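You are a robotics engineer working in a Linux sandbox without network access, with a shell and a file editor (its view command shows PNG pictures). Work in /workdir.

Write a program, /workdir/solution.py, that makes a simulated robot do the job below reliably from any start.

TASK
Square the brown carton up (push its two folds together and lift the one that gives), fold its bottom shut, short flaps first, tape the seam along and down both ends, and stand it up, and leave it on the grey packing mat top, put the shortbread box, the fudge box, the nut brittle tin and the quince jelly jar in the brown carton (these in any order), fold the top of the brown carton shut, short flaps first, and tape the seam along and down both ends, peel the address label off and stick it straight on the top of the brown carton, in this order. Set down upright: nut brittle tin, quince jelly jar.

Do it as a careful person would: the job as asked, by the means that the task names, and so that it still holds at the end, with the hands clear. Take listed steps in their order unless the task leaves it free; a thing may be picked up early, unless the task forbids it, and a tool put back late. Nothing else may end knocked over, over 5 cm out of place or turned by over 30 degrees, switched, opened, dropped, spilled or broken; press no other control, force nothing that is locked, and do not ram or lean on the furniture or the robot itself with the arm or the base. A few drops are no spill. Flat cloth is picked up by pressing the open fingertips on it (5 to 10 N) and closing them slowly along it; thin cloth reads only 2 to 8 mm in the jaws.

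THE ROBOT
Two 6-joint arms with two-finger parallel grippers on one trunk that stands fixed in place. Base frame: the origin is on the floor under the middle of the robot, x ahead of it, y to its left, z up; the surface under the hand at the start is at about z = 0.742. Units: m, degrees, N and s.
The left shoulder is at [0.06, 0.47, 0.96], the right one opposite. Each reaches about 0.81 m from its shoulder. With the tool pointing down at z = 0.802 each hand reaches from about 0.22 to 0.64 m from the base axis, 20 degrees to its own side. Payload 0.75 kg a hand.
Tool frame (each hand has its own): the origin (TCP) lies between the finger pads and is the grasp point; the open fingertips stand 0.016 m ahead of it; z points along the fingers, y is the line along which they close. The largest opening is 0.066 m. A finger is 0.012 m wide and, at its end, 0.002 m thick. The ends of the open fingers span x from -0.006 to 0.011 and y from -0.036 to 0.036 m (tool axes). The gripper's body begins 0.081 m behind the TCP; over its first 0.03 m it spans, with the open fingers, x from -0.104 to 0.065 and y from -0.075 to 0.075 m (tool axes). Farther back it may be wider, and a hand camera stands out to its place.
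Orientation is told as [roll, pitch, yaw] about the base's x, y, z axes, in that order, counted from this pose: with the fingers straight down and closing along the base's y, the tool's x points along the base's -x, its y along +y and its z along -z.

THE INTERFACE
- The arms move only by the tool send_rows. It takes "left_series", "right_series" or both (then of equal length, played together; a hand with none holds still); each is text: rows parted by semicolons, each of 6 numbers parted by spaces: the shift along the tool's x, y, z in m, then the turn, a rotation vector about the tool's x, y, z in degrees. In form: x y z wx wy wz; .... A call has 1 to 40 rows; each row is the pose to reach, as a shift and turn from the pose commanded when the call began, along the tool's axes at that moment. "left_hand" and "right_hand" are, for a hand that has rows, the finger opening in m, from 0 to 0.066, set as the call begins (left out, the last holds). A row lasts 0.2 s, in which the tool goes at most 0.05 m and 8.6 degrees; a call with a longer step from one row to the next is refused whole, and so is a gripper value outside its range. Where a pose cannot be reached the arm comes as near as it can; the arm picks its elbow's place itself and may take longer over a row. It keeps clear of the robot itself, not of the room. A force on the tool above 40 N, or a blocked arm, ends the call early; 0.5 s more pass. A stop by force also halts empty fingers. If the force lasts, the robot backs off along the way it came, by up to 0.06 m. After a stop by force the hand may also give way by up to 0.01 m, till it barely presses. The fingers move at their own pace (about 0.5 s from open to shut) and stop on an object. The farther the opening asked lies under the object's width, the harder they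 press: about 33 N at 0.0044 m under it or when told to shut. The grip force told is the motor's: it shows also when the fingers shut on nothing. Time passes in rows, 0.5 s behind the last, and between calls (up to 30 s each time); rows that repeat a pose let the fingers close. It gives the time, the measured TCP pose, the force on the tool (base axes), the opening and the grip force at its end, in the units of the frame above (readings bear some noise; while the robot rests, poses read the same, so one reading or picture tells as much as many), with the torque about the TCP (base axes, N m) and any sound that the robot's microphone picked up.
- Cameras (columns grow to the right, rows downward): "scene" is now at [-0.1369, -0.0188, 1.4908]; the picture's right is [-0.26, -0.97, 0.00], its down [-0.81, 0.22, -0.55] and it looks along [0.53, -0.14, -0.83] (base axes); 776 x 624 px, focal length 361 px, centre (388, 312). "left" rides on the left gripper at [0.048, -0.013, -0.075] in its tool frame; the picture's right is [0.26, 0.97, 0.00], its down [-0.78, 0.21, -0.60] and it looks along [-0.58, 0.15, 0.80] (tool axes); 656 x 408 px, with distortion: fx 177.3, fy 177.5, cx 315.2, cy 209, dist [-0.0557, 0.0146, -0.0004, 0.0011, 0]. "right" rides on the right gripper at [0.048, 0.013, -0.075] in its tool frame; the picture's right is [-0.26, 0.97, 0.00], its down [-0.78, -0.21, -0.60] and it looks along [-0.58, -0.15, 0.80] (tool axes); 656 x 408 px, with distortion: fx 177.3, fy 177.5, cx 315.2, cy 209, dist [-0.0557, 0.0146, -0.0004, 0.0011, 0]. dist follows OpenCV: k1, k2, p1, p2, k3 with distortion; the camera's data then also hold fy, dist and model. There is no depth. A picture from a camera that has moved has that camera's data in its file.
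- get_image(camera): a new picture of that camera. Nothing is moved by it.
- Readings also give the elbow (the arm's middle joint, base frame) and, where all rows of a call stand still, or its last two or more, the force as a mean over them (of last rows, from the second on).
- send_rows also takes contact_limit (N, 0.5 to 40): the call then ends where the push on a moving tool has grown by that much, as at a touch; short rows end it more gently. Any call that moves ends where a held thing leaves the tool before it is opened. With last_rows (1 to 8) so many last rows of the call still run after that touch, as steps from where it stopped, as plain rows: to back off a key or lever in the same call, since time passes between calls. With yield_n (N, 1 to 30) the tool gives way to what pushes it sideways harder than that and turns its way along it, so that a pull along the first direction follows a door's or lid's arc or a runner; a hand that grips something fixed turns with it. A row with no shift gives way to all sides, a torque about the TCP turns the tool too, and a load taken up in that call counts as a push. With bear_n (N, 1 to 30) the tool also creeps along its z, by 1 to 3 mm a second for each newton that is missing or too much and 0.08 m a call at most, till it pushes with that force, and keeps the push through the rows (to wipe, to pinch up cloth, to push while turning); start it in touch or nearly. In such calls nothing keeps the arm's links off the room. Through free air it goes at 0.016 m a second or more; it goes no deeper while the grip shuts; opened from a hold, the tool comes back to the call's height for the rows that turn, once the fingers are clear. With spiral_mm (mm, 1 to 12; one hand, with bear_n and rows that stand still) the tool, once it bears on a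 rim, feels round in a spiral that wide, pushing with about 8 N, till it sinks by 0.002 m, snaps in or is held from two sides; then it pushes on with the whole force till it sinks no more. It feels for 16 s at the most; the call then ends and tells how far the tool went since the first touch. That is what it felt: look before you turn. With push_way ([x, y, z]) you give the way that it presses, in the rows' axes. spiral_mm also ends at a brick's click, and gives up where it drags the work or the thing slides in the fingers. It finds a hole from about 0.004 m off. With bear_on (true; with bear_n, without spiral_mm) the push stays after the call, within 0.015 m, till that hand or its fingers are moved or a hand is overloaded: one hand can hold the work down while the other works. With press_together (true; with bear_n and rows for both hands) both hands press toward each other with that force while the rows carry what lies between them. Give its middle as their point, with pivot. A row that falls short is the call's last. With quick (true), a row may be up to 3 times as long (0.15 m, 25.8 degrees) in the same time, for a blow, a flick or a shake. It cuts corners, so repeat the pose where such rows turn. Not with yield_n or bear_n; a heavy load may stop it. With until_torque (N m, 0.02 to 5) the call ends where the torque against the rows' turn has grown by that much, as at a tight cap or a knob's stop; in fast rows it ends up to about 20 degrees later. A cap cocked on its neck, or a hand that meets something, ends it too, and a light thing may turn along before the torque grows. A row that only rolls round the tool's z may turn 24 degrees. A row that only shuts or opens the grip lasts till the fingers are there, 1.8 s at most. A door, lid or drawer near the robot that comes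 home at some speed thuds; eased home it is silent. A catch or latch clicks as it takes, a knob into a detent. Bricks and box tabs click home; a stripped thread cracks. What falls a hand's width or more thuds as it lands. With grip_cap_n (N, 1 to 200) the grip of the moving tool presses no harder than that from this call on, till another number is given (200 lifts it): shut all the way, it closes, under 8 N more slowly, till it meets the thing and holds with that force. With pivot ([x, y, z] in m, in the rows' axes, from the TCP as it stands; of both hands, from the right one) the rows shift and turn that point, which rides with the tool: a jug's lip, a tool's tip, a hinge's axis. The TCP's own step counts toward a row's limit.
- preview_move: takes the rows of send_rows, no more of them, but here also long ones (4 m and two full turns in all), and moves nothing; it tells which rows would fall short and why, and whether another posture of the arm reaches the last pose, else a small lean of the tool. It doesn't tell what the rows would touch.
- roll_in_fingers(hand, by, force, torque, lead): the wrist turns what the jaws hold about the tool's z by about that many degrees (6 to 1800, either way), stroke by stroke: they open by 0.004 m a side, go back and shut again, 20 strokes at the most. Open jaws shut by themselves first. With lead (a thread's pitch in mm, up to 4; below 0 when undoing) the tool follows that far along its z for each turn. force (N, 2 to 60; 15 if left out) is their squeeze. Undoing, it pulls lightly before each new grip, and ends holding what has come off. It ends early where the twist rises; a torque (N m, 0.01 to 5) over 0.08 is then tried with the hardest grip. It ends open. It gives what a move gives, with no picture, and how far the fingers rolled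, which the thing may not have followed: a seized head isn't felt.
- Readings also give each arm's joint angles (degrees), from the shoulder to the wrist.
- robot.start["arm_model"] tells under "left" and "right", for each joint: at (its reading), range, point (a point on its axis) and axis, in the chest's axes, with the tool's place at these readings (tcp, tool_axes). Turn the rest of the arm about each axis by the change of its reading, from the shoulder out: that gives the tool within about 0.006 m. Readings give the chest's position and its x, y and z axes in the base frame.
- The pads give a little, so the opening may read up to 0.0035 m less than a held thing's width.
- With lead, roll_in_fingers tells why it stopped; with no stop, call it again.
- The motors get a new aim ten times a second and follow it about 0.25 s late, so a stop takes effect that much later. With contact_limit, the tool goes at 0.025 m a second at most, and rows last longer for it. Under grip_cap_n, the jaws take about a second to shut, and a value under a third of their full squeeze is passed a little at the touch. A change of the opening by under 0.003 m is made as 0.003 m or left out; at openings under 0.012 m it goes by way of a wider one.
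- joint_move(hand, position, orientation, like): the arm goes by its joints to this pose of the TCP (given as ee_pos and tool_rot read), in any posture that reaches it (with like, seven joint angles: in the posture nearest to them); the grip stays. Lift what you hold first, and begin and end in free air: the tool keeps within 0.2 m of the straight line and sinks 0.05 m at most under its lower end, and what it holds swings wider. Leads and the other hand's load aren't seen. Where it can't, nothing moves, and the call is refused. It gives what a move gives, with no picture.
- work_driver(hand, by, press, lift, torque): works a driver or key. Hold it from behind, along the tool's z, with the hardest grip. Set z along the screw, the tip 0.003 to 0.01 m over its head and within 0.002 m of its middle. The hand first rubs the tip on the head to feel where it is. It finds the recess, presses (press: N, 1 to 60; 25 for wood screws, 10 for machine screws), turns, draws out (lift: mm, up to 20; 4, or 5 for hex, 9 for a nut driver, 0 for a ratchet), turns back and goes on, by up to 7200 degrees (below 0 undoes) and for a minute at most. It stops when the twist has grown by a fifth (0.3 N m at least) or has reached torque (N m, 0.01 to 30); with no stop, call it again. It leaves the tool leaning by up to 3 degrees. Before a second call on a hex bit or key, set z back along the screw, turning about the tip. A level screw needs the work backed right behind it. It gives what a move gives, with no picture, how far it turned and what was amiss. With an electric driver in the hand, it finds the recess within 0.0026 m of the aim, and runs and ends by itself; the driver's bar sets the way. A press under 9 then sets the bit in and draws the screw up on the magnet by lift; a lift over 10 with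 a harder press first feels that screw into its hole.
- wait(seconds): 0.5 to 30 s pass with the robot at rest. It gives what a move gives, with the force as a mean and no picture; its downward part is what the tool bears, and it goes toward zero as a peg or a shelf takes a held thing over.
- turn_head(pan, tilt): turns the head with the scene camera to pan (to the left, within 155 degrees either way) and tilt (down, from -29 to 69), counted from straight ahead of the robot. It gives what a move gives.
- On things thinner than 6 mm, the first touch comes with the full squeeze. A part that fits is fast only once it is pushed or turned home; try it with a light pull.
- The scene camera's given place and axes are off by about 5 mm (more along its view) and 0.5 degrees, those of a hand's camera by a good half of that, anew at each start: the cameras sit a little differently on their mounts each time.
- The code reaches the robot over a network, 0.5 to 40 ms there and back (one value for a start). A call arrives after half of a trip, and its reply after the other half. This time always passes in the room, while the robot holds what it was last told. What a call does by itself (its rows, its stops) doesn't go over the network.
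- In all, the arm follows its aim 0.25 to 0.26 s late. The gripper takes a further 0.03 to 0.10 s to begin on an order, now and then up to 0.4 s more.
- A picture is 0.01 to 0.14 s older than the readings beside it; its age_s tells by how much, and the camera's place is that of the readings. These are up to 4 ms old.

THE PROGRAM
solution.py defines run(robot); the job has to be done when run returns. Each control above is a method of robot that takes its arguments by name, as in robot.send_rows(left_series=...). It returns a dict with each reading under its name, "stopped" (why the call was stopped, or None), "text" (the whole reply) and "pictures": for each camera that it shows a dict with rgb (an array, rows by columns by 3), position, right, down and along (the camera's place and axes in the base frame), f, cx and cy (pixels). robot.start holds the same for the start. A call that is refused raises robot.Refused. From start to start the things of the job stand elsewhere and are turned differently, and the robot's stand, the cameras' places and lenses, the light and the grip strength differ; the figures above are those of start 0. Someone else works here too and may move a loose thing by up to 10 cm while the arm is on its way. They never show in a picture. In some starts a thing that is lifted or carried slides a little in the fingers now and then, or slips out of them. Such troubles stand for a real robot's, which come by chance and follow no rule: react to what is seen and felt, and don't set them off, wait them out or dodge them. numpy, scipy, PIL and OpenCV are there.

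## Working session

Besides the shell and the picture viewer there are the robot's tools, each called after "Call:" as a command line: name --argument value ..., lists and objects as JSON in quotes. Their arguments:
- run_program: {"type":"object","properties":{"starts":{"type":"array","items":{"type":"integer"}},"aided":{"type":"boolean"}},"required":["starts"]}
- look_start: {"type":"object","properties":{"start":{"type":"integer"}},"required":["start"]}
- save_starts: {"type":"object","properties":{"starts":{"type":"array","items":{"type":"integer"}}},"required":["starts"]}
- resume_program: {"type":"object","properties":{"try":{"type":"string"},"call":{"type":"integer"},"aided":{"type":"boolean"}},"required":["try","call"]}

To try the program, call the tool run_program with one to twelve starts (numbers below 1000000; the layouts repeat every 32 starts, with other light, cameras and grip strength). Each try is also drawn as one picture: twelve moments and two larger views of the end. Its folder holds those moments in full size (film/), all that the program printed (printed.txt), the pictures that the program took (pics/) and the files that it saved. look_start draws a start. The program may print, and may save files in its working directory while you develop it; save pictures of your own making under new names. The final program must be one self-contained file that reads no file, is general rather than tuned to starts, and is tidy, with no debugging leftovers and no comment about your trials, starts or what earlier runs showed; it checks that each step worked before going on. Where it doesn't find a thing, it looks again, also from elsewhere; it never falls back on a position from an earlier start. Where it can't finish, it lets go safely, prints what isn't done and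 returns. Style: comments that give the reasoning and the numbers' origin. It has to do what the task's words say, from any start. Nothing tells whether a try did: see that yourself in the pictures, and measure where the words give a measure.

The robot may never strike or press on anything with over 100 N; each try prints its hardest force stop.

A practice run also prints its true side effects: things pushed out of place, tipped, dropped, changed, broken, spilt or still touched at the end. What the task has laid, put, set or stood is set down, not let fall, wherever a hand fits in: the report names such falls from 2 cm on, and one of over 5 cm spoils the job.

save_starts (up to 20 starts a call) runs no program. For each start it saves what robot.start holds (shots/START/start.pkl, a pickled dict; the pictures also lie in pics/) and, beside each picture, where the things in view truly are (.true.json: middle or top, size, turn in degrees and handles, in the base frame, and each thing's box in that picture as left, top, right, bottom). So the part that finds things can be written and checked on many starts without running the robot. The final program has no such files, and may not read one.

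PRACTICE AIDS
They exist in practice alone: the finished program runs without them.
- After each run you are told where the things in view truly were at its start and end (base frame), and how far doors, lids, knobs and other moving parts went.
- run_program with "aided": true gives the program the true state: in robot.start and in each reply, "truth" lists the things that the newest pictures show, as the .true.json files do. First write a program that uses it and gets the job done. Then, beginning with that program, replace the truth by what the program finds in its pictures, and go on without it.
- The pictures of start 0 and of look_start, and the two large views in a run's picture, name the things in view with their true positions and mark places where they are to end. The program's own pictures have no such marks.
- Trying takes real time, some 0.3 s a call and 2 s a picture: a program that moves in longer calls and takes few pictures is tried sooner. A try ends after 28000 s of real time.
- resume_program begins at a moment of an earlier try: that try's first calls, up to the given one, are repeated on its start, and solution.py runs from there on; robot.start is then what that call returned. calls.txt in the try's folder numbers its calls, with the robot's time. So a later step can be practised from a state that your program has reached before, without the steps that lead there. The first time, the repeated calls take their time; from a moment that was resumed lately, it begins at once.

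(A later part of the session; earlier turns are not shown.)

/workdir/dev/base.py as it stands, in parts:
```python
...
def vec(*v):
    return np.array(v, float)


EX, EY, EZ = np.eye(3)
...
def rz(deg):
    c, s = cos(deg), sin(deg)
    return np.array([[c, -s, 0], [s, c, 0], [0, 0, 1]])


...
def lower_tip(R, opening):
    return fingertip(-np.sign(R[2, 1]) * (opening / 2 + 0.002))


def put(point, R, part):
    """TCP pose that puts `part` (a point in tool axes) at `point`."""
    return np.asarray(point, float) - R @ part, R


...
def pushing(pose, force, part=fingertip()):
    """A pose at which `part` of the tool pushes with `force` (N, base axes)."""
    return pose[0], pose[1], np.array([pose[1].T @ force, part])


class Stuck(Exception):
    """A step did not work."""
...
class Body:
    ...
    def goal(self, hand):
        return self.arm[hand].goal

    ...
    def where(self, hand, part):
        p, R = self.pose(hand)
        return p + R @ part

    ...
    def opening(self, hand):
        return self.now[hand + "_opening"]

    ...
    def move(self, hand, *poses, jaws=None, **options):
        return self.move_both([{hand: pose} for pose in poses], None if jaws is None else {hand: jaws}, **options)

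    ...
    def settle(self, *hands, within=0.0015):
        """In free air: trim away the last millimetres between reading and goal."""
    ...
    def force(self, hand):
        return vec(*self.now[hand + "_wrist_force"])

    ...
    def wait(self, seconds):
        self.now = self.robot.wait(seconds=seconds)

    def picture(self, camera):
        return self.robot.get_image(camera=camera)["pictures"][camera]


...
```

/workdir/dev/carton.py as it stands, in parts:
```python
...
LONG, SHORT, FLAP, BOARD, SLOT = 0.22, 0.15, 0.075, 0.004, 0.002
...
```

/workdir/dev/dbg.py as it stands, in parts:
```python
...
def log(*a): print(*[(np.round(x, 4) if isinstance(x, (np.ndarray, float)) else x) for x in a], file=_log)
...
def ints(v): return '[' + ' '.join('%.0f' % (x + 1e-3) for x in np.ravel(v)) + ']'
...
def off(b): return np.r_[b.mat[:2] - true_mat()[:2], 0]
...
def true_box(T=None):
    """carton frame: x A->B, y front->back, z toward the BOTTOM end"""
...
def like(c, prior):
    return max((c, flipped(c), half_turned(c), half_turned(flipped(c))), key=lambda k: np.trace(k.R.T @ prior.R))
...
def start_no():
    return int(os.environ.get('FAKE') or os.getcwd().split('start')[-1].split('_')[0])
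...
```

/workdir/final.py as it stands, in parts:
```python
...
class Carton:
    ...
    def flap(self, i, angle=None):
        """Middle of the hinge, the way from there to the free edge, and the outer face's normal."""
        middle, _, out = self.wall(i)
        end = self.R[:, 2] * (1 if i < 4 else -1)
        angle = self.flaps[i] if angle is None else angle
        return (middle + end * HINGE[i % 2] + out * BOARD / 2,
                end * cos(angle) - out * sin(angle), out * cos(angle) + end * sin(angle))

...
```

```bash
cd /workdir; cat > dev/x7.py <<'EOF'


PIN_FORCE = 17
STARTS = [88, 74, 79, 93, 94, 72, 66, 65, 71, 91, 78, 83]
def unpin(b):
    k = STARTS.index(start_no())
    R = b.goal("left")[1]; tip = lower_tip(R, 0)
    at = b.goal("left")[0] + R @ tip; mat = at[2]
    def edge():
        b.picture('scene'); c = like(true_box(), b.carton)
        return min((c.flap(i)[0] + FLAP * c.flap(i)[1] for i in (0, 2, 4, 6)), key=lambda p: np.linalg.norm(p - at)) + off(b), c.R[:, 2] * (1, 1, 0)
    def state(tag):
        e, near = edge(); t = b.where('left', tip)
        log('   ', tag, 'edge z %.1f' % (1000 * (e[2] - 0.743)), 'tip z %.1f' % (1000 * (t[2] - mat)), 'in %.1f' % (1000 * (e - t) @ near), 'F' + ints(b.force('left')), 'w %.1f' % (1000 * b.opening('left')))
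        return e[2] - 0.743 > 0.004
    def here(z=0.0):
        return vec(*b.where('left', tip)[:2], mat + z)
    def press(p, F, Rj=R):
        return pushing(put(p, Rj, tip), -F * EZ, tip)
    e, near = edge(); depth0 = (e - b.where('left', tip)) @ near
    if true_box().skew < 60 or true_box().skew > 120: log('NOT OPEN'); b.move("left", put(at + 0.04 * near + 0.015 * EZ, R, tip)); raise Stuck('x')
    for t in range(5):
        if t:
            e, near = edge(); p = vec(*(e - (depth0 + (0.0005, 0.002, -0.0005, 0.005)[t - 1]) * near)[:2], mat)
            b.move("left", put(p + 0.012 * EZ + 0.01 * near, R, tip), put(p + 0.008 * EZ, R, tip), jaws=0.0, step=0.01); b.settle("left", within=0.0008)
            side = np.cross(near, EZ)
            b.move("left", press(p, 19), press(p + 0.004 * side, 19), press(p - 0.004 * side, 19), press(p, 19), step=0.004)
        state('pressed %d' % t)
        p = here(); b.move("left", put(p + 0.016 * EZ, R, tip), step=0.005)
        hooked = state('raised'); log('TRIAL', t, 'HOOKED' if hooked else 'free')
        ways = ['open', 'roll', 'shake', 'high']
        if t or k % 3 == 2: ways = ways[(k + t) % 4:] + ways[:(k + t) % 4]
        for how in ways if hooked else ():
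            if how == 'open': b.move("left", put(p + 0.016 * EZ, R, tip), put(p + 0.016 * EZ, R, tip), put(p + 0.016 * EZ, R, tip), jaws=0.014)
            if how == 'roll':
                b.move("left", press(p, 5), press(p, 5, R @ rz(35)), press(p, 5, R @ rz(-35)), press(p, 5), step=0.005); b.move("left", put(p + 0.016 * EZ, R, tip), step=0.005)
            if how == 'shake': b.move("left", *[put(p + (0.058, 0.016)[j % 2] * EZ, R, tip) for j in range(6)], step=0.05)
            if how == 'high': b.move("left", put(p + 0.09 * EZ, R, tip)); b.wait(2)
            hooked = state(how); log('RELEASE', how, 'fails' if hooked else 'WORKS')
            if how == 'high': b.move("left", put(p + 0.02 * EZ + (0 if hooked else 0.03) * near, R, tip))
            if not hooked: break
        if hooked: break
        b.move("left", put(p + 0.02 * near + 0.02 * EZ, R, tip))
    b.move("left", put(at + 0.04 * near + 0.02 * EZ, R, tip)); raise Stuck('x done')
GOES = 1
EOF
./mk 3 x7
```

```text
(no output)
```

Call:
run_program --starts '[88,74,79,93,94,72,66,65,71,91,78,83]' --aided true

```text
start 88: the program ran to its end; ended at 225 s after 171 calls; force stops 0; side effects: none; picture: runs/085_start88/film.png
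truly, at the start (base frame, m): brown carton middle [0.442, -0.282, 0.743], turned -111.0 degrees; grey packing mat top top [0.46, -0.26, 0.741], turned -90.0 degrees; shortbread box middle [0.314, 0.116, 0.76], turned -103.0 degrees; brown carton inside top [0.401, -0.266, 0.82], turned -111.0 degrees; fudge box middle [0.34, -0.027, 0.759], turned -153.0 degrees; nut brittle tin middle [0.476, 0.032, 0.771], turned -5.0 degrees; quince jelly jar middle [0.395, 0.095, 0.769], turned -101.0 degrees; address label middle [0.591, 0.042, 0.815], turned -116.0 degrees; brown carton left bottom flap middle [0.375, -0.219, 0.75], turned to 0.0 degrees (shut 90.0, open 0.0); brown carton front bottom flap middle [0.359, -0.25, 0.743], turned to 0.0 degrees (shut 90.0, open 0.0); brown carton left wall middle [0.455, -0.249, 0.75], turned to 2.0 degrees (shut 90.0, open 0.0); label feeder middle [0.614, 0.03, 0.777], turned -116.0 degrees; brown carton back bottom flap middle [0.306, -0.391, 0.752], turned to 0.0 degrees (shut 90.0, open 0.0); brown carton back wall middle [0.389, -0.422, 0.752], turned to 178.0 degrees (shut 90.0, open 0.0); brown carton left top flap middle [0.534, -0.279, 0.75], turned to 0.0 degrees (shut 90.0, open 0.0); brown carton front top flap middle [0.525, -0.313, 0.743], turned to 0.0 degrees (shut 90.0, open 0.0)
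truly, at the end (base frame, m): brown carton middle [0.536, -0.219, 0.743], turned -125.0 degrees; grey packing mat top top [0.46, -0.26, 0.741], turned -90.0 degrees; shortbread box middle [0.314, 0.116, 0.76], turned -103.0 degrees; fudge box middle [0.474, 0.139, 0.758], turned 176.0 degrees; nut brittle tin middle [0.476, 0.032, 0.771], turned -5.0 degrees; quince jelly jar middle [0.395, 0.095, 0.769], turned -101.0 degrees; address label middle [0.591, 0.042, 0.815], turned -116.0 degrees; brown carton front bottom flap middle [0.464, -0.168, 0.743], turned to -0.1 degrees (shut 90.0, open 0.0); brown carton right bottom flap middle [0.397, -0.27, 0.819], turned to 0.0 degrees (shut 90.0, open 0.0); brown carton back bottom flap middle [0.452, -0.185, 0.895], turned to 0.0 degrees (shut 90.0, open 0.0); brown carton left bottom flap middle [0.526, -0.087, 0.82], turned to -1.2 degrees (shut 90.0, open 0.0); brown carton right wall middle [0.466, -0.319, 0.819], turned to 81.8 degrees (shut 90.0, open 0.0); brown carton back wall middle [0.524, -0.236, 0.895], turned to 98.2 degrees (shut 90.0, open 0.0); brown carton left wall middle [0.595, -0.136, 0.82], turned to 81.8 degrees (shut 90.0, open 0.0); brown carton right top flap middle [0.536, -0.368, 0.819], turned to -0.0 degrees (shut 90.0, open 0.0); brown carton front top flap middle [0.609, -0.27, 0.743], turned to 0.1 degrees (shut 90.0, open 0.0)
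truly, parts that move: brown carton left bottom flap turns from 90 (shut) to 0 (open) degrees: 0 at the start, -1.2 to 0 on the way, -1.2 at the end; brown carton front bottom flap turns from 90 (shut) to 0 (open) degrees: 0 at the start, -0.1 to 0.1 on the way, -0.1 at the end; brown carton left wall turns from 90 (shut) to 0 (open) degrees: 2 at the start, 2 to 130.8 on the way, 81.8 at the end; brown carton back bottom flap turns from 90 (shut) to 0 (open) degrees: 0 at the start, 0 to 0 on the way, 0 at the end; brown carton back wall turns from 90 (shut) to 0 (open) degrees: 178 at the start, 49.2 to 178 on the way, 98.2 at the end; brown carton left top flap turns from 90 (shut) to 0 (open) degrees: 0 at the start, 0 to 0 on the way, 0 at the end; brown carton front top flap turns from 90 (shut) to 0 (open) degrees: 0 at the start, 0 to 0.1 on the way, 0.1 at the end; brown carton back top flap turns from 90 (shut) to 0 (open) degrees: 0 at the start, 0 to 0 on the way, 0 at the end
Could not square the carton up: x done.

start 74: the program ran to its end; ended at 217 s after 168 calls; force stops 0; side effects: none; picture: runs/085_start74/film.png
truly, at the start (base frame, m): brown carton middle [0.436, -0.224, 0.743], turned -122.0 degrees; grey packing mat top top [0.41, -0.26, 0.741], turned -90.0 degrees; shortbread box middle [0.312, 0.126, 0.76], turned 4.0 degrees; brown carton inside top [0.399, -0.2, 0.82], turned -122.0 degrees; fudge box middle [0.33, 0.014, 0.758], turned -28.0 degrees; nut brittle tin middle [0.428, 0.003, 0.771], turned 180.0 degrees; quince jelly jar middle [0.428, 0.105, 0.769], turned -176.0 degrees; address label middle [0.551, 0.042, 0.815], turned -95.0 degrees; brown carton left wall middle [0.455, -0.194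, 0.75], turned to 2.0 degrees (shut 90.0, open 0.0); brown carton back wall middle [0.356, -0.351, 0.752], turned to 178.0 degrees (shut 90.0, open 0.0); brown carton front top flap middle [0.511, -0.272, 0.743], turned to 0.0 degrees (shut 90.0, open 0.0); brown carton left top flap middle [0.527, -0.24, 0.75], turned to 0.0 degrees (shut 90.0, open 0.0); brown carton back top flap middle [0.431, -0.398, 0.752], turned to 0.0 degrees (shut 90.0, open 0.0); brown carton front bottom flap middle [0.361, -0.177, 0.743], turned to 0.0 degrees (shut 90.0, open 0.0); brown carton left bottom flap middle [0.383, -0.149, 0.75], turned to 0.0 degrees (shut 90.0, open 0.0); brown carton back bottom flap middle [0.281, -0.303, 0.752], turned to 0.0 degrees (shut 90.0, open 0.0)
truly, at the end (base frame, m): brown carton middle [0.517, -0.21, 0.743], turned -110.0 degrees; grey packing mat top top [0.41, -0.26, 0.741], turned -90.0 degrees; shortbread box middle [0.312, 0.126, 0.76], turned 4.0 degrees; brown carton inside top [0.475, -0.194, 0.82], turned -110.0 degrees; fudge box middle [0.33, 0.014, 0.758], turned -28.0 degrees; nut brittle tin middle [0.428, 0.003, 0.771], turned 180.0 degrees; quince jelly jar middle [0.428, 0.105, 0.769], turned -176.0 degrees; address label middle [0.551, 0.042, 0.815], turned -95.0 degrees; brown carton front bottom flap middle [0.433, -0.179, 0.743], turned to 0.0 degrees (shut 90.0, open 0.0); brown carton left bottom flap middle [0.47, -0.089, 0.819], turned to 0.5 degrees (shut 90.0, open 0.0); brown carton back bottom flap middle [0.423, -0.206, 0.894], turned to 0.0 degrees (shut 90.0, open 0.0); brown carton right bottom flap middle [0.394, -0.299, 0.818], turned to 0.0 degrees (shut 90.0, open 0.0); brown carton left wall middle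 [0.55, -0.118, 0.819], turned to 79.0 degrees (shut 90.0, open 0.0); brown carton back wall middle [0.507, -0.236, 0.894], turned to 101.0 degrees (shut 90.0, open 0.0); brown carton right wall middle [0.474, -0.328, 0.819], turned to 79.0 degrees (shut 90.0, open 0.0); brown carton right top flap middle [0.554, -0.357, 0.818], turned to -0.0 degrees (shut 90.0, open 0.0)
truly, parts that move: brown carton left wall turns from 90 (shut) to 0 (open) degrees: 2 at the start, 2 to 109.3 on the way, 79 at the end; brown carton back wall turns from 90 (shut) to 0 (open) degrees: 178 at the start, 50.3 to 178 on the way, 101 at the end; brown carton front top flap turns from 90 (shut) to 0 (open) degrees: 0 at the start, -0.2 to 0.1 on the way, -0.2 at the end; brown carton left top flap turns from 90 (shut) to 0 (open) degrees: 0 at the start, 0 to 0 on the way, 0 at the end; brown carton back top flap turns from 90 (shut) to 0 (open) degrees: 0 at the start, 0 to 0 on the way, 0 at the end; brown carton front bottom flap turns from 90 (shut) to 0 (open) degrees: 0 at the start, -0.1 to 0.1 on the way, 0 at the end; brown carton left bottom flap turns from 90 (shut) to 0 (open) degrees: 0 at the start, -0.2 to 0.5 on the way, 0.5 at the end; brown carton back bottom flap turns from 90 (shut) to 0 (open) degrees: 0 at the start, 0 to 0 on the way, 0 at the end
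Could not square the carton up: x done.

start 79: the program ran to its end; ended at 209 s after 153 calls; force stops 0; side effects: none; picture: runs/085_start79/film.png
truly, at the start (base frame, m): brown carton middle [0.433, -0.204, 0.743], turned -57.0 degrees; grey packing mat top top [0.46, -0.26, 0.741], turned -90.0 degrees; shortbread box middle [0.363, 0.082, 0.76], turned -4.0 degrees; brown carton inside top [0.396, -0.228, 0.82], turned -57.0 degrees; fudge box middle [0.309, -0.008, 0.758], turned 87.0 degrees; nut brittle tin middle [0.419, 0.001, 0.771], turned -136.0 degrees; quince jelly jar middle [0.478, 0.104, 0.769], turned -84.0 degrees; address label middle [0.562, 0.033, 0.815], turned -94.0 degrees; brown carton back bottom flap middle [0.44, -0.378, 0.752], turned to 0.0 degrees (shut 90.0, open 0.0); brown carton back wall middle [0.515, -0.329, 0.752], turned to 178.0 degrees (shut 90.0, open 0.0); brown carton back top flap middle [0.589, -0.281, 0.752], turned to 0.0 degrees (shut 90.0, open 0.0); brown carton front bottom flap middle [0.359, -0.252, 0.743], turned to 0.0 degrees (shut 90.0, open 0.0); red tape gun middle [0.465, -0.586, 0.769], turned 3.0 degrees; brown carton left bottom flap middle [0.343, -0.22, 0.75], turned to 0.0 degrees (shut 90.0, open 0.0); brown carton left wall middle [0.414, -0.174, 0.75], turned to 2.0 degrees (shut 90.0, open 0.0); label feeder middle [0.588, 0.031, 0.777], turned -94.0 degrees
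truly, at the end (base frame, m): brown carton middle [0.511, -0.208, 0.743], turned -122.0 degrees; grey packing mat top top [0.46, -0.26, 0.741], turned -90.0 degrees; shortbread box middle [0.363, 0.082, 0.76], turned -4.0 degrees; brown carton inside top [0.473, -0.184, 0.82], turned -122.0 degrees; fudge box middle [0.304, 0.003, 0.758], turned 85.0 degrees; nut brittle tin middle [0.419, 0.001, 0.771], turned -136.0 degrees; quince jelly jar middle [0.478, 0.104, 0.769], turned -84.0 degrees; address label middle [0.562, 0.033, 0.815], turned -94.0 degrees; brown carton front bottom flap middle [0.436, -0.16, 0.743], turned to -0.0 degrees (shut 90.0, open 0.0); brown carton back bottom flap middle [0.405, -0.208, 0.886], turned to 0.0 degrees (shut 90.0, open 0.0); brown carton left bottom flap middle [0.483, -0.092, 0.815], turned to 0.0 degrees (shut 90.0, open 0.0); brown carton right bottom flap middle [0.364, -0.281, 0.814], turned to 0.0 degrees (shut 90.0, open 0.0); brown carton left wall middle [0.555, -0.137, 0.815], turned to 67.9 degrees (shut 90.0, open 0.0); brown carton back wall middle [0.481, -0.255, 0.886], turned to 112.1 degrees (shut 90.0, open 0.0); brown carton right wall middle [0.436, -0.326, 0.814], turned to 67.9 degrees (shut 90.0, open 0.0); brown carton back top flap middle [0.556, -0.303, 0.886], turned to 0.0 degrees (shut 90.0, open 0.0)
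truly, parts that move: brown carton back bottom flap turns from 90 (shut) to 0 (open) degrees: 0 at the start, 0 to 0 on the way, 0 at the end; brown carton back wall turns from 90 (shut) to 0 (open) degrees: 178 at the start, 57.6 to 178 on the way, 112.1 at the end; brown carton back top flap turns from 90 (shut) to 0 (open) degrees: 0 at the start, 0 to 0 on the way, 0 at the end; brown carton front bottom flap turns from 90 (shut) to 0 (open) degrees: 0 at the start, -0.8 to 0.1 on the way, -0 at the end; brown carton left bottom flap turns from 90 (shut) to 0 (open) degrees: 0 at the start, 0 to 0 on the way, 0 at the end; brown carton left wall turns from 90 (shut) to 0 (open) degrees: 2 at the start, 2 to 122.4 on the way, 67.9 at the end; brown carton front top flap turns from 90 (shut) to 0 (open) degrees: 0 at the start, 0 to 0.3 on the way, 0.3 at the end; brown carton left top flap turns from 90 (shut) to 0 (open) degrees: 0 at the start, 0 to 0 on the way, 0 at the end
Could not square the carton up: x done.

start 93: the program ran to its end; ended at 260 s after 201 calls; force stops 0; side effects: none; picture: runs/085_start93/film.png
truly, at the start (base frame, m): brown carton middle [0.438, -0.217, 0.743], turned -91.0 degrees; grey packing mat top top [0.46, -0.26, 0.741], turned -90.0 degrees; shortbread box middle [0.311, 0.101, 0.76], turned 103.0 degrees; brown carton inside top [0.393, -0.215, 0.82], turned -91.0 degrees; fudge box middle [0.361, -0.019, 0.759], turned -86.0 degrees; nut brittle tin middle [0.644, -0.067, 0.771], turned 95.0 degrees; quince jelly jar middle [0.404, 0.073, 0.769], turned 9.0 degrees; address label middle [0.565, 0.091, 0.815], turned -123.0 degrees; brown carton front bottom flap middle [0.349, -0.214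, 0.743], turned to 0.0 degrees (shut 90.0, open 0.0); brown carton back bottom flap middle [0.345, -0.364, 0.752], turned to 0.0 degrees (shut 90.0, open 0.0); brown carton back wall middle [0.434, -0.366, 0.752], turned to 178.0 degrees (shut 90.0, open 0.0); brown carton left bottom flap middle [0.354, -0.179, 0.75], turned to 0.0 degrees (shut 90.0, open 0.0); brown carton left wall middle [0.439, -0.182, 0.75], turned to 2.0 degrees (shut 90.0, open 0.0); brown carton front top flap middle [0.527, -0.219, 0.743], turned to 0.0 degrees (shut 90.0, open 0.0); brown carton left top flap middle [0.524, -0.184, 0.75], turned to 0.0 degrees (shut 90.0, open 0.0); brown carton back top flap middle [0.523, -0.369, 0.752], turned to 0.0 degrees (shut 90.0, open 0.0)
truly, at the end (base frame, m): brown carton middle [0.531, -0.183, 0.743], turned -115.0 degrees; grey packing mat top top [0.46, -0.26, 0.741], turned -90.0 degrees; shortbread box middle [0.311, 0.101, 0.76], turned 103.0 degrees; brown carton inside top [0.49, -0.164, 0.82], turned -115.0 degrees; fudge box middle [0.472, 0.141, 0.758], turned -3.0 degrees; nut brittle tin middle [0.373, 0.142, 0.771], turned 94.0 degrees; quince jelly jar middle [0.404, 0.073, 0.769], turned 9.0 degrees; address label middle [0.565, 0.091, 0.815], turned -123.0 degrees; brown carton front bottom flap middle [0.45, -0.146, 0.743], turned to -0.1 degrees (shut 90.0, open 0.0); brown carton right bottom flap middle [0.406, -0.25, 0.82], turned to 0.0 degrees (shut 90.0, open 0.0); brown carton back bottom flap middle [0.449, -0.149, 0.897], turned to 0.0 degrees (shut 90.0, open 0.0); brown carton left bottom flap middle [0.501, -0.047, 0.82], turned to -1.2 degrees (shut 90.0, open 0.0); brown carton right wall middle [0.482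, -0.286, 0.82], turned to 88.3 degrees (shut 90.0, open 0.0); brown carton back wall middle [0.529, -0.187, 0.897], turned to 91.7 degrees (shut 90.0, open 0.0); brown carton left wall middle [0.577, -0.084, 0.82], turned to 88.3 degrees (shut 90.0, open 0.0); brown carton right top flap middle [0.559, -0.322, 0.82], turned to 0.0 degrees (shut 90.0, open 0.0)
truly, parts that move: brown carton front bottom flap turns from 90 (shut) to 0 (open) degrees: 0 at the start, -0.4 to 0.1 on the way, -0.1 at the end; brown carton back bottom flap turns from 90 (shut) to 0 (open) degrees: 0 at the start, 0 to 0 on the way, 0 at the end; brown carton back wall turns from 90 (shut) to 0 (open) degrees: 178 at the start, 45 to 178 on the way, 91.7 at the end; brown carton left bottom flap turns from 90 (shut) to 0 (open) degrees: 0 at the start, -1.6 to 0 on the way, -1.2 at the end; brown carton left wall turns from 90 (shut) to 0 (open) degrees: 2 at the start, 2 to 135 on the way, 88.3 at the end; brown carton front top flap turns from 90 (shut) to 0 (open) degrees: 0 at the start, 0 to 0.2 on the way, 0.2 at the end; brown carton left top flap turns from 90 (shut) to 0 (open) degrees: 0 at the start, 0 to 0 on the way, 0 at the end; brown carton back top flap turns from 90 (shut) to 0 (open) degrees: 0 at the start, 0 to 0 on the way, 0 at the end
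Could not square the carton up: x done.

start 94: the program ran to its end; ended at 239 s after 177 calls; force stops 0; side effects: none; picture: runs/085_start94/film.png
truly, at the start (base frame, m): grey packing mat top top [0.46, -0.26, 0.741], turned -90.0 degrees; shortbread box middle [0.375, 0.1, 0.76], turned -2.0 degrees; brown carton inside top [0.415, -0.185, 0.82], turned -90.0 degrees; fudge box middle [0.335, -0.006, 0.758], turned -140.0 degrees; nut brittle tin middle [0.447, 0.0, 0.771], turned 158.0 degrees; quince jelly jar middle [0.484, 0.122, 0.769], turned -124.0 degrees; address label middle [0.58, 0.05, 0.815], turned -90.0 degrees; brown carton back bottom flap middle [0.371, -0.335, 0.752], turned to 0.0 degrees (shut 90.0, open 0.0); brown carton front bottom flap middle [0.371, -0.185, 0.743], turned to 0.0 degrees (shut 90.0, open 0.0); brown carton left bottom flap middle [0.375, -0.15, 0.75], turned to 0.0 degrees (shut 90.0, open 0.0); brown carton back wall middle [0.46, -0.335, 0.752], turned to 178.0 degrees (shut 90.0, open 0.0); brown carton left wall middle [0.46, -0.15, 0.75], turned to 2.0 degrees (shut 90.0, open 0.0); brown carton back top flap middle [0.549, -0.335, 0.752], turned to 0.0 degrees (shut 90.0, open 0.0); brown carton left top flap middle [0.545, -0.15, 0.75], turned to 0.0 degrees (shut 90.0, open 0.0); brown carton front top flap middle [0.549, -0.185, 0.743], turned to 0.0 degrees (shut 90.0, open 0.0); red tape gun middle [0.479, -0.563, 0.769], turned 5.0 degrees
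truly, at the end (base frame, m): brown carton middle [0.498, -0.191, 0.743], turned -124.0 degrees; shortbread box middle [0.375, 0.1, 0.76], turned -2.0 degrees; fudge box middle [0.351, 0.013, 0.758], turned -124.0 degrees; nut brittle tin middle [0.456, 0.04, 0.771], turned 161.0 degrees; quince jelly jar middle [0.484, 0.122, 0.769], turned -124.0 degrees; address label middle [0.58, 0.05, 0.815], turned -90.0 degrees; brown carton front bottom flap middle [0.424, -0.142, 0.743], turned to -0.0 degrees (shut 90.0, open 0.0); brown carton left bottom flap middle [0.473, -0.075, 0.815], turned to 0.0 degrees (shut 90.0, open 0.0); brown carton back bottom flap middle [0.392, -0.19, 0.885], turned to 0.0 degrees (shut 90.0, open 0.0); brown carton right bottom flap middle [0.349, -0.261, 0.813], turned to -0.0 degrees (shut 90.0, open 0.0); brown carton left wall middle [0.544, -0.123, 0.815], turned to 67.2 degrees (shut 90.0, open 0.0); brown carton back wall middle [0.465, -0.24, 0.885], turned to 112.8 degrees (shut 90.0, open 0.0); brown carton right wall middle [0.419, -0.308, 0.814], turned to 67.2 degrees (shut 90.0, open 0.0); brown carton back top flap middle [0.539, -0.289, 0.885], turned to 0.0 degrees (shut 90.0, open 0.0); brown carton right top flap middle [0.49, -0.356, 0.813], turned to -0.0 degrees (shut 90.0, open 0.0); brown carton front top flap middle [0.571, -0.241, 0.744], turned to 1.2 degrees (shut 90.0, open 0.0)
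truly, parts that move: brown carton back bottom flap turns from 90 (shut) to 0 (open) degrees: 0 at the start, 0 to 0 on the way, 0 at the end; brown carton front bottom flap turns from 90 (shut) to 0 (open) degrees: 0 at the start, -0.2 to 1.9 on the way, -0 at the end; brown carton left bottom flap turns from 90 (shut) to 0 (open) degrees: 0 at the start, 0 to 0 on the way, 0 at the end; brown carton back wall turns from 90 (shut) to 0 (open) degrees: 178 at the start, 53.4 to 178 on the way, 112.8 at the end; brown carton left wall turns from 90 (shut) to 0 (open) degrees: 2 at the start, 2 to 126.6 on the way, 67.2 at the end; brown carton back top flap turns from 90 (shut) to 0 (open) degrees: 0 at the start, 0 to 0 on the way, 0 at the end; brown carton left top flap turns from 90 (shut) to 0 (open) degrees: 0 at the start, 0 to 0 on the way, 0 at the end; brown carton front top flap turns from 90 (shut) to 0 (open) degrees: 0 at the start, 0 to 1.4 on the way, 1.2 at the end
Could not square the carton up: x done.

start 72: the program ran to its end; ended at 273 s after 206 calls; force stops 0; side effects: none; picture: runs/085_start72/film.png
truly, at the start (base frame, m): brown carton middle [0.431, -0.174, 0.743], turned -79.0 degrees; grey packing mat top top [0.46, -0.21, 0.741], turned -90.0 degrees; shortbread box middle [0.349, 0.14, 0.76], turned -36.0 degrees; brown carton inside top [0.387, -0.183, 0.82], turned -79.0 degrees; fudge box middle [0.334, 0.03, 0.759], turned 79.0 degrees; nut brittle tin middle [0.65, -0.124, 0.771], turned 168.0 degrees; quince jelly jar middle [0.476, 0.143, 0.769], turned -102.0 degrees; address label middle [0.581, 0.102, 0.815], turned -115.0 degrees; brown carton left wall middle [0.425, -0.14, 0.75],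 turned to 2.0 degrees (shut 90.0, open 0.0); brown carton left bottom flap middle [0.341, -0.156, 0.75], turned to 0.0 degrees (shut 90.0, open 0.0); brown carton front bottom flap middle [0.344, -0.191, 0.743], turned to 0.0 degrees (shut 90.0, open 0.0); brown carton left top flap middle [0.508, -0.123, 0.75], turned to 0.0 degrees (shut 90.0, open 0.0); label feeder middle [0.605, 0.091, 0.777], turned -115.0 degrees; brown carton back bottom flap middle [0.373, -0.338, 0.752], turned to 0.0 degrees (shut 90.0, open 0.0); brown carton front top flap middle [0.518, -0.157, 0.743], turned to 0.0 degrees (shut 90.0, open 0.0); brown carton back wall middle [0.46, -0.321, 0.752], turned to 178.0 degrees (shut 90.0, open 0.0)
truly, at the end (base frame, m): brown carton middle [0.519, -0.167, 0.743], turned -122.0 degrees; grey packing mat top top [0.46, -0.21, 0.741], turned -90.0 degrees; shortbread box middle [0.349, 0.14, 0.76], turned -36.0 degrees; brown carton inside top [0.481, -0.144, 0.82], turned -122.0 degrees; fudge box middle [0.334, 0.03, 0.759], turned 79.0 degrees; nut brittle tin middle [0.432, 0.07, 0.771], turned -168.0 degrees; quince jelly jar middle [0.476, 0.143, 0.769], turned -102.0 degrees; address label middle [0.581, 0.102, 0.815], turned -115.0 degrees; brown carton front bottom flap middle [0.444, -0.12, 0.743], turned to -0.0 degrees (shut 90.0, open 0.0); brown carton left bottom flap middle [0.497, -0.042, 0.819], turned to 0.0 degrees (shut 90.0, open 0.0); brown carton back bottom flap middle [0.425, -0.15, 0.893], turned to 0.0 degrees (shut 90.0, open 0.0); brown carton right bottom flap middle [0.379, -0.232, 0.818], turned to -0.0 degrees (shut 90.0, open 0.0); brown carton left wall middle [0.569, -0.087, 0.819], turned to 76.4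 degrees (shut 90.0, open 0.0); brown carton back wall middle [0.501, -0.197, 0.893], turned to 103.6 degrees (shut 90.0, open 0.0); brown carton right wall middle [0.45, -0.277, 0.818], turned to 76.4 degrees (shut 90.0, open 0.0); brown carton right top flap middle [0.522, -0.322, 0.817], turned to -0.0 degrees (shut 90.0, open 0.0)
truly, parts that move: brown carton left wall turns from 90 (shut) to 0 (open) degrees: 2 at the start, 2 to 135 on the way, 76.4 at the end; brown carton left bottom flap turns from 90 (shut) to 0 (open) degrees: 0 at the start, 0 to 0 on the way, 0 at the end; brown carton front bottom flap turns from 90 (shut) to 0 (open) degrees: 0 at the start, -0.1 to 1.3 on the way, -0 at the end; brown carton left top flap turns from 90 (shut) to 0 (open) degrees: 0 at the start, 0 to 0 on the way, 0 at the end; brown carton back bottom flap turns from 90 (shut) to 0 (open) degrees: 0 at the start, 0 to 0 on the way, 0 at the end; brown carton front top flap turns from 90 (shut) to 0 (open) degrees: 0 at the start, 0 to 1.5 on the way, 1.1 at the end; brown carton back wall turns from 90 (shut) to 0 (open) degrees: 178 at the start, 45 to 178 on the way, 103.6 at the end; brown carton back top flap turns from 90 (shut) to 0 (open) degrees: 0 at the start, 0 to 0 on the way, 0 at the end
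Could not square the carton up: x done.

start 66: the program ran to its end; ended at 262 s after 193 calls; force stops 0; side effects: none; picture: runs/085_start66/film.png
truly, at the start (base frame, m): grey packing mat top top [0.46, -0.16, 0.741], turned -90.0 degrees; shortbread box middle [0.354, 0.215, 0.76], turned -160.0 degrees; brown carton inside top [0.437, -0.097, 0.82], turned -112.0 degrees; fudge box middle [0.351, 0.11, 0.758], turned -158.0 degrees; nut brittle tin middle [0.451, 0.101, 0.771], turned 3.0 degrees; quince jelly jar middle [0.484, 0.214, 0.769], turned -100.0 degrees; address label middle [0.598, 0.142, 0.815], turned -112.0 degrees; brown carton back bottom flap middle [0.341, -0.22, 0.752], turned to 0.0 degrees (shut 90.0, open 0.0); brown carton back wall middle [0.424, -0.253, 0.752], turned to 178.0 degrees (shut 90.0, open 0.0); brown carton front bottom flap middle [0.396, -0.081, 0.743], turned to 0.0 degrees (shut 90.0, open 0.0); brown carton left bottom flap middle [0.413, -0.049, 0.75], turned to 0.0 degrees (shut 90.0, open 0.0); brown carton left wall middle [0.492, -0.081, 0.75], turned to 2.0 degrees (shut 90.0, open 0.0); brown carton back top flap middle [0.506, -0.285, 0.752], turned to 0.0 degrees (shut 90.0, open 0.0); brown carton front top flap middle [0.561, -0.146, 0.743], turned to 0.0 degrees (shut 90.0, open 0.0); brown carton left top flap middle [0.571, -0.112, 0.75], turned to 0.0 degrees (shut 90.0, open 0.0); label feeder middle [0.622, 0.132, 0.777], turned -112.0 degrees
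truly, at the end (base frame, m): brown carton middle [0.529, -0.105, 0.743], turned -123.0 degrees; grey packing mat top top [0.46, -0.16, 0.741], turned -90.0 degrees; shortbread box middle [0.354, 0.215, 0.76], turned -160.0 degrees; brown carton inside top [0.492, -0.081, 0.82], turned -123.0 degrees; fudge box middle [0.351, 0.11, 0.758], turned -158.0 degrees; nut brittle tin middle [0.451, 0.101, 0.771], turned 3.0 degrees; quince jelly jar middle [0.484, 0.214, 0.769], turned -100.0 degrees; address label middle [0.598, 0.142, 0.815], turned -112.0 degrees; brown carton front bottom flap middle [0.455, -0.057, 0.743], turned to -0.0 degrees (shut 90.0, open 0.0); brown carton left bottom flap middle [0.501, 0.007, 0.813], turned to -0.0 degrees (shut 90.0, open 0.0); brown carton back bottom flap middle [0.419, -0.112, 0.881], turned to 0.0 degrees (shut 90.0, open 0.0); brown carton right bottom flap middle [0.379, -0.18, 0.811], turned to 0.0 degrees (shut 90.0, open 0.0); brown carton left wall middle [0.572, -0.04, 0.813], turned to 63.6 degrees (shut 90.0, open 0.0); brown carton back wall middle [0.493, -0.161, 0.881], turned to 116.4 degrees (shut 90.0, open 0.0); brown carton right wall middle [0.45, -0.227, 0.812], turned to 63.6 degrees (shut 90.0, open 0.0); brown carton back top flap middle [0.567, -0.21, 0.881], turned to 0.0 degrees (shut 90.0, open 0.0)
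truly, parts that move: brown carton back bottom flap turns from 90 (shut) to 0 (open) degrees: 0 at the start, 0 to 0 on the way, 0 at the end; brown carton back wall turns from 90 (shut) to 0 (open) degrees: 178 at the start, 55.6 to 178 on the way, 116.4 at the end; brown carton front bottom flap turns from 90 (shut) to 0 (open) degrees: 0 at the start, -2.8 to 1.7 on the way, -0 at the end; brown carton left bottom flap turns from 90 (shut) to 0 (open) degrees: 0 at the start, 0 to 0 on the way, -0 at the end; brown carton left wall turns from 90 (shut) to 0 (open) degrees: 2 at the start, 2 to 124.4 on the way, 63.6 at the end; brown carton back top flap turns from 90 (shut) to 0 (open) degrees: 0 at the start, 0 to 0 on the way, 0 at the end; brown carton front top flap turns from 90 (shut) to 0 (open) degrees: 0 at the start, 0 to 1.7 on the way, 1.2 at the end; brown carton left top flap turns from 90 (shut) to 0 (open) degrees: 0 at the start, 0 to 0 on the way, 0 at the end
Could not square the carton up: x done.

start 65: the program ran to its end; ended at 260 s after 192 calls; force stops 0; side effects: none; picture: runs/085_start65/film.png
truly, at the start (base frame, m): grey packing mat top top [0.51, -0.21, 0.741], turned -90.0 degrees; shortbread box middle [0.509, 0.157, 0.76], turned -5.0 degrees; brown carton inside top [0.471, -0.161, 0.82], turned -96.0 degrees; fudge box middle [0.42, 0.076, 0.758], turned -5.0 degrees; nut brittle tin middle [0.52, 0.049, 0.771], turned -85.0 degrees; quince jelly jar middle [0.325, -0.032, 0.769], turned 73.0 degrees; address label middle [0.64, 0.149, 0.815], turned -93.0 degrees; brown carton left bottom flap middle [0.434, -0.122, 0.75], turned to 0.0 degrees (shut 90.0, open 0.0); brown carton front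 bottom flap middle [0.427, -0.157, 0.743], turned to 0.0 degrees (shut 90.0, open 0.0); brown carton back bottom flap middle [0.411, -0.306, 0.752], turned to 0.0 degrees (shut 90.0, open 0.0); brown carton left wall middle [0.518, -0.131, 0.75], turned to 2.0 degrees (shut 90.0, open 0.0); brown carton back wall middle [0.5, -0.315, 0.752], turned to 178.0 degrees (shut 90.0, open 0.0); brown carton left top flap middle [0.603, -0.14, 0.75], turned to 0.0 degrees (shut 90.0, open 0.0); brown carton front top flap middle [0.603, -0.175, 0.743], turned to 0.0 degrees (shut 90.0, open 0.0); brown carton back top flap middle [0.588, -0.324, 0.752], turned to 0.0 degrees (shut 90.0, open 0.0)
truly, at the end (base frame, m): brown carton middle [0.501, -0.152, 0.743], turned -117.0 degrees; grey packing mat top top [0.51, -0.21, 0.741], turned -90.0 degrees; shortbread box middle [0.509, 0.157, 0.76], turned -5.0 degrees; brown carton inside top [0.461, -0.132, 0.82], turned -117.0 degrees; fudge box middle [0.42, 0.076, 0.758], turned -5.0 degrees; nut brittle tin middle [0.52, 0.049, 0.771], turned -85.0 degrees; quince jelly jar middle [0.37, 0.189, 0.769], turned 93.0 degrees; address label middle [0.64, 0.149, 0.815], turned -93.0 degrees; brown carton front bottom flap middle [0.422, -0.112, 0.743], turned to -0.0 degrees (shut 90.0, open 0.0); brown carton left bottom flap middle [0.462, -0.042, 0.814], turned to 0.0 degrees (shut 90.0, open 0.0); brown carton back bottom flap middle [0.393, -0.167, 0.883], turned to 0.0 degrees (shut 90.0, open 0.0); brown carton right bottom flap middle [0.36, -0.24, 0.812], turned to -0.0 degrees (shut 90.0, open 0.0); brown carton left wall middle [0.538, -0.081, 0.814], turned to 65.2 degrees (shut 90.0, open 0.0); brown carton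 back wall middle [0.472, -0.208, 0.883], turned to 114.8 degrees (shut 90.0, open 0.0); brown carton right wall middle [0.435, -0.279, 0.813], turned to 65.2 degrees (shut 90.0, open 0.0); brown carton back top flap middle [0.551, -0.249, 0.883], turned to 0.0 degrees (shut 90.0, open 0.0)
truly, parts that move: brown carton left bottom flap turns from 90 (shut) to 0 (open) degrees: 0 at the start, 0 to 0 on the way, 0 at the end; brown carton front bottom flap turns from 90 (shut) to 0 (open) degrees: 0 at the start, -2.6 to 1.8 on the way, -0 at the end; brown carton back bottom flap turns from 90 (shut) to 0 (open) degrees: 0 at the start, 0 to 0 on the way, 0 at the end; brown carton left wall turns from 90 (shut) to 0 (open) degrees: 2 at the start, 2 to 126.7 on the way, 65.2 at the end; brown carton back wall turns from 90 (shut) to 0 (open) degrees: 178 at the start, 53.3 to 178 on the way, 114.8 at the end; brown carton left top flap turns from 90 (shut) to 0 (open) degrees: 0 at the start, 0 to 0 on the way, 0 at the end; brown carton front top flap turns from 90 (shut) to 0 (open) degrees: 0 at the start, 0 to 1.7 on the way, 1.2 at the end; brown carton back top flap turns from 90 (shut) to 0 (open) degrees: 0 at the start, 0 to 0 on the way, 0 at the end
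Could not square the carton up: x done.

start 71: the program ran to its end; ended at 264 s after 193 calls; force stops 0; side effects: none; picture: runs/085_start71/film.png
truly, at the start (base frame, m): brown carton middle [0.421, -0.171, 0.743], turned -78.0 degrees; grey packing mat top top [0.46, -0.16, 0.741], turned -90.0 degrees; shortbread box middle [0.354, 0.208, 0.76], turned 159.0 degrees; brown carton inside top [0.378, -0.179, 0.82], turned -78.0 degrees; fudge box middle [0.318, 0.104, 0.758], turned 132.0 degrees; nut brittle tin middle [0.464, 0.104, 0.771], turned -107.0 degrees; quince jelly jar middle [0.472, 0.207, 0.769], turned -131.0 degrees; address label middle [0.59, 0.17, 0.815], turned -76.0 degrees; brown carton left wall middle [0.414, -0.136, 0.75], turned to 2.0 degrees (shut 90.0, open 0.0); brown carton left bottom flap middle [0.331, -0.153, 0.75], turned to 0.0 degrees (shut 90.0, open 0.0); brown carton front bottom flap middle [0.334, -0.188, 0.743], turned to 0.0 degrees (shut 90.0, open 0.0); brown carton back wall middle [0.451, -0.317, 0.752], turned to 178.0 degrees (shut 90.0, open 0.0); brown carton left top flap middle [0.497, -0.119, 0.75], turned to 0.0 degrees (shut 90.0, open 0.0); brown carton back bottom flap middle [0.364, -0.335, 0.752], turned to 0.0 degrees (shut 90.0, open 0.0); brown carton front top flap middle [0.508, -0.153, 0.743], turned to 0.0 degrees (shut 90.0, open 0.0); brown carton back top flap middle [0.538, -0.3, 0.752], turned to 0.0 degrees (shut 90.0, open 0.0)
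truly, at the end (base frame, m): brown carton middle [0.544, -0.098, 0.743], turned -120.0 degrees; grey packing mat top top [0.46, -0.16, 0.741], turned -90.0 degrees; shortbread box middle [0.354, 0.208, 0.76], turned 159.0 degrees; brown carton inside top [0.505, -0.076, 0.82], turned -120.0 degrees; fudge box middle [0.318, 0.104, 0.758], turned 132.0 degrees; nut brittle tin middle [0.464, 0.104, 0.771], turned -107.0 degrees; quince jelly jar middle [0.472, 0.207, 0.769], turned -131.0 degrees; address label middle [0.59, 0.17, 0.815], turned -76.0 degrees; brown carton front bottom flap middle [0.467, -0.054, 0.743], turned to -0.0 degrees (shut 90.0, open 0.0); brown carton left bottom flap middle [0.518, 0.028, 0.819], turned to -0.7 degrees (shut 90.0, open 0.0); brown carton back bottom flap middle [0.451, -0.081, 0.894], turned to 0.0 degrees (shut 90.0, open 0.0); brown carton right bottom flap middle [0.407, -0.166, 0.818], turned to 0.0 degrees (shut 90.0, open 0.0); brown carton left wall middle [0.592, -0.015, 0.819], turned to 77.8 degrees (shut 90.0, open 0.0); brown carton back wall middle [0.528, -0.125, 0.894], turned to 102.2 degrees (shut 90.0, open 0.0); brown carton right wall middle [0.48, -0.209, 0.818], turned to 77.8 degrees (shut 90.0, open 0.0); brown carton right top flap middle [0.554, -0.251, 0.818], turned to 0.0 degrees (shut 90.0, open 0.0)
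truly, parts that move: brown carton left wall turns from 90 (shut) to 0 (open) degrees: 2 at the start, 2 to 135 on the way, 77.8 at the end; brown carton left bottom flap turns from 90 (shut) to 0 (open) degrees: 0 at the start, -0.9 to 0 on the way, -0.7 at the end; brown carton front bottom flap turns from 90 (shut) to 0 (open) degrees: 0 at the start, -2.5 to 1.8 on the way, -0 at the end; brown carton back wall turns from 90 (shut) to 0 (open) degrees: 178 at the start, 45.1 to 178 on the way, 102.2 at the end; brown carton left top flap turns from 90 (shut) to 0 (open) degrees: 0 at the start, 0 to 1.8 on the way, 1.3 at the end; brown carton back bottom flap turns from 90 (shut) to 0 (open) degrees: 0 at the start, 0 to 0 on the way, 0 at the end; brown carton front top flap turns from 90 (shut) to 0 (open) degrees: 0 at the start, 0 to 1.6 on the way, 1.2 at the end; brown carton back top flap turns from 90 (shut) to 0 (open) degrees: 0 at the start, 0 to 0 on the way, 0 at the end
Could not square the carton up: x done.

start 91: the program ran to its end; ended at 311 s after 220 calls; force stops 0; side effects: none; picture: runs/085_start91/film.png
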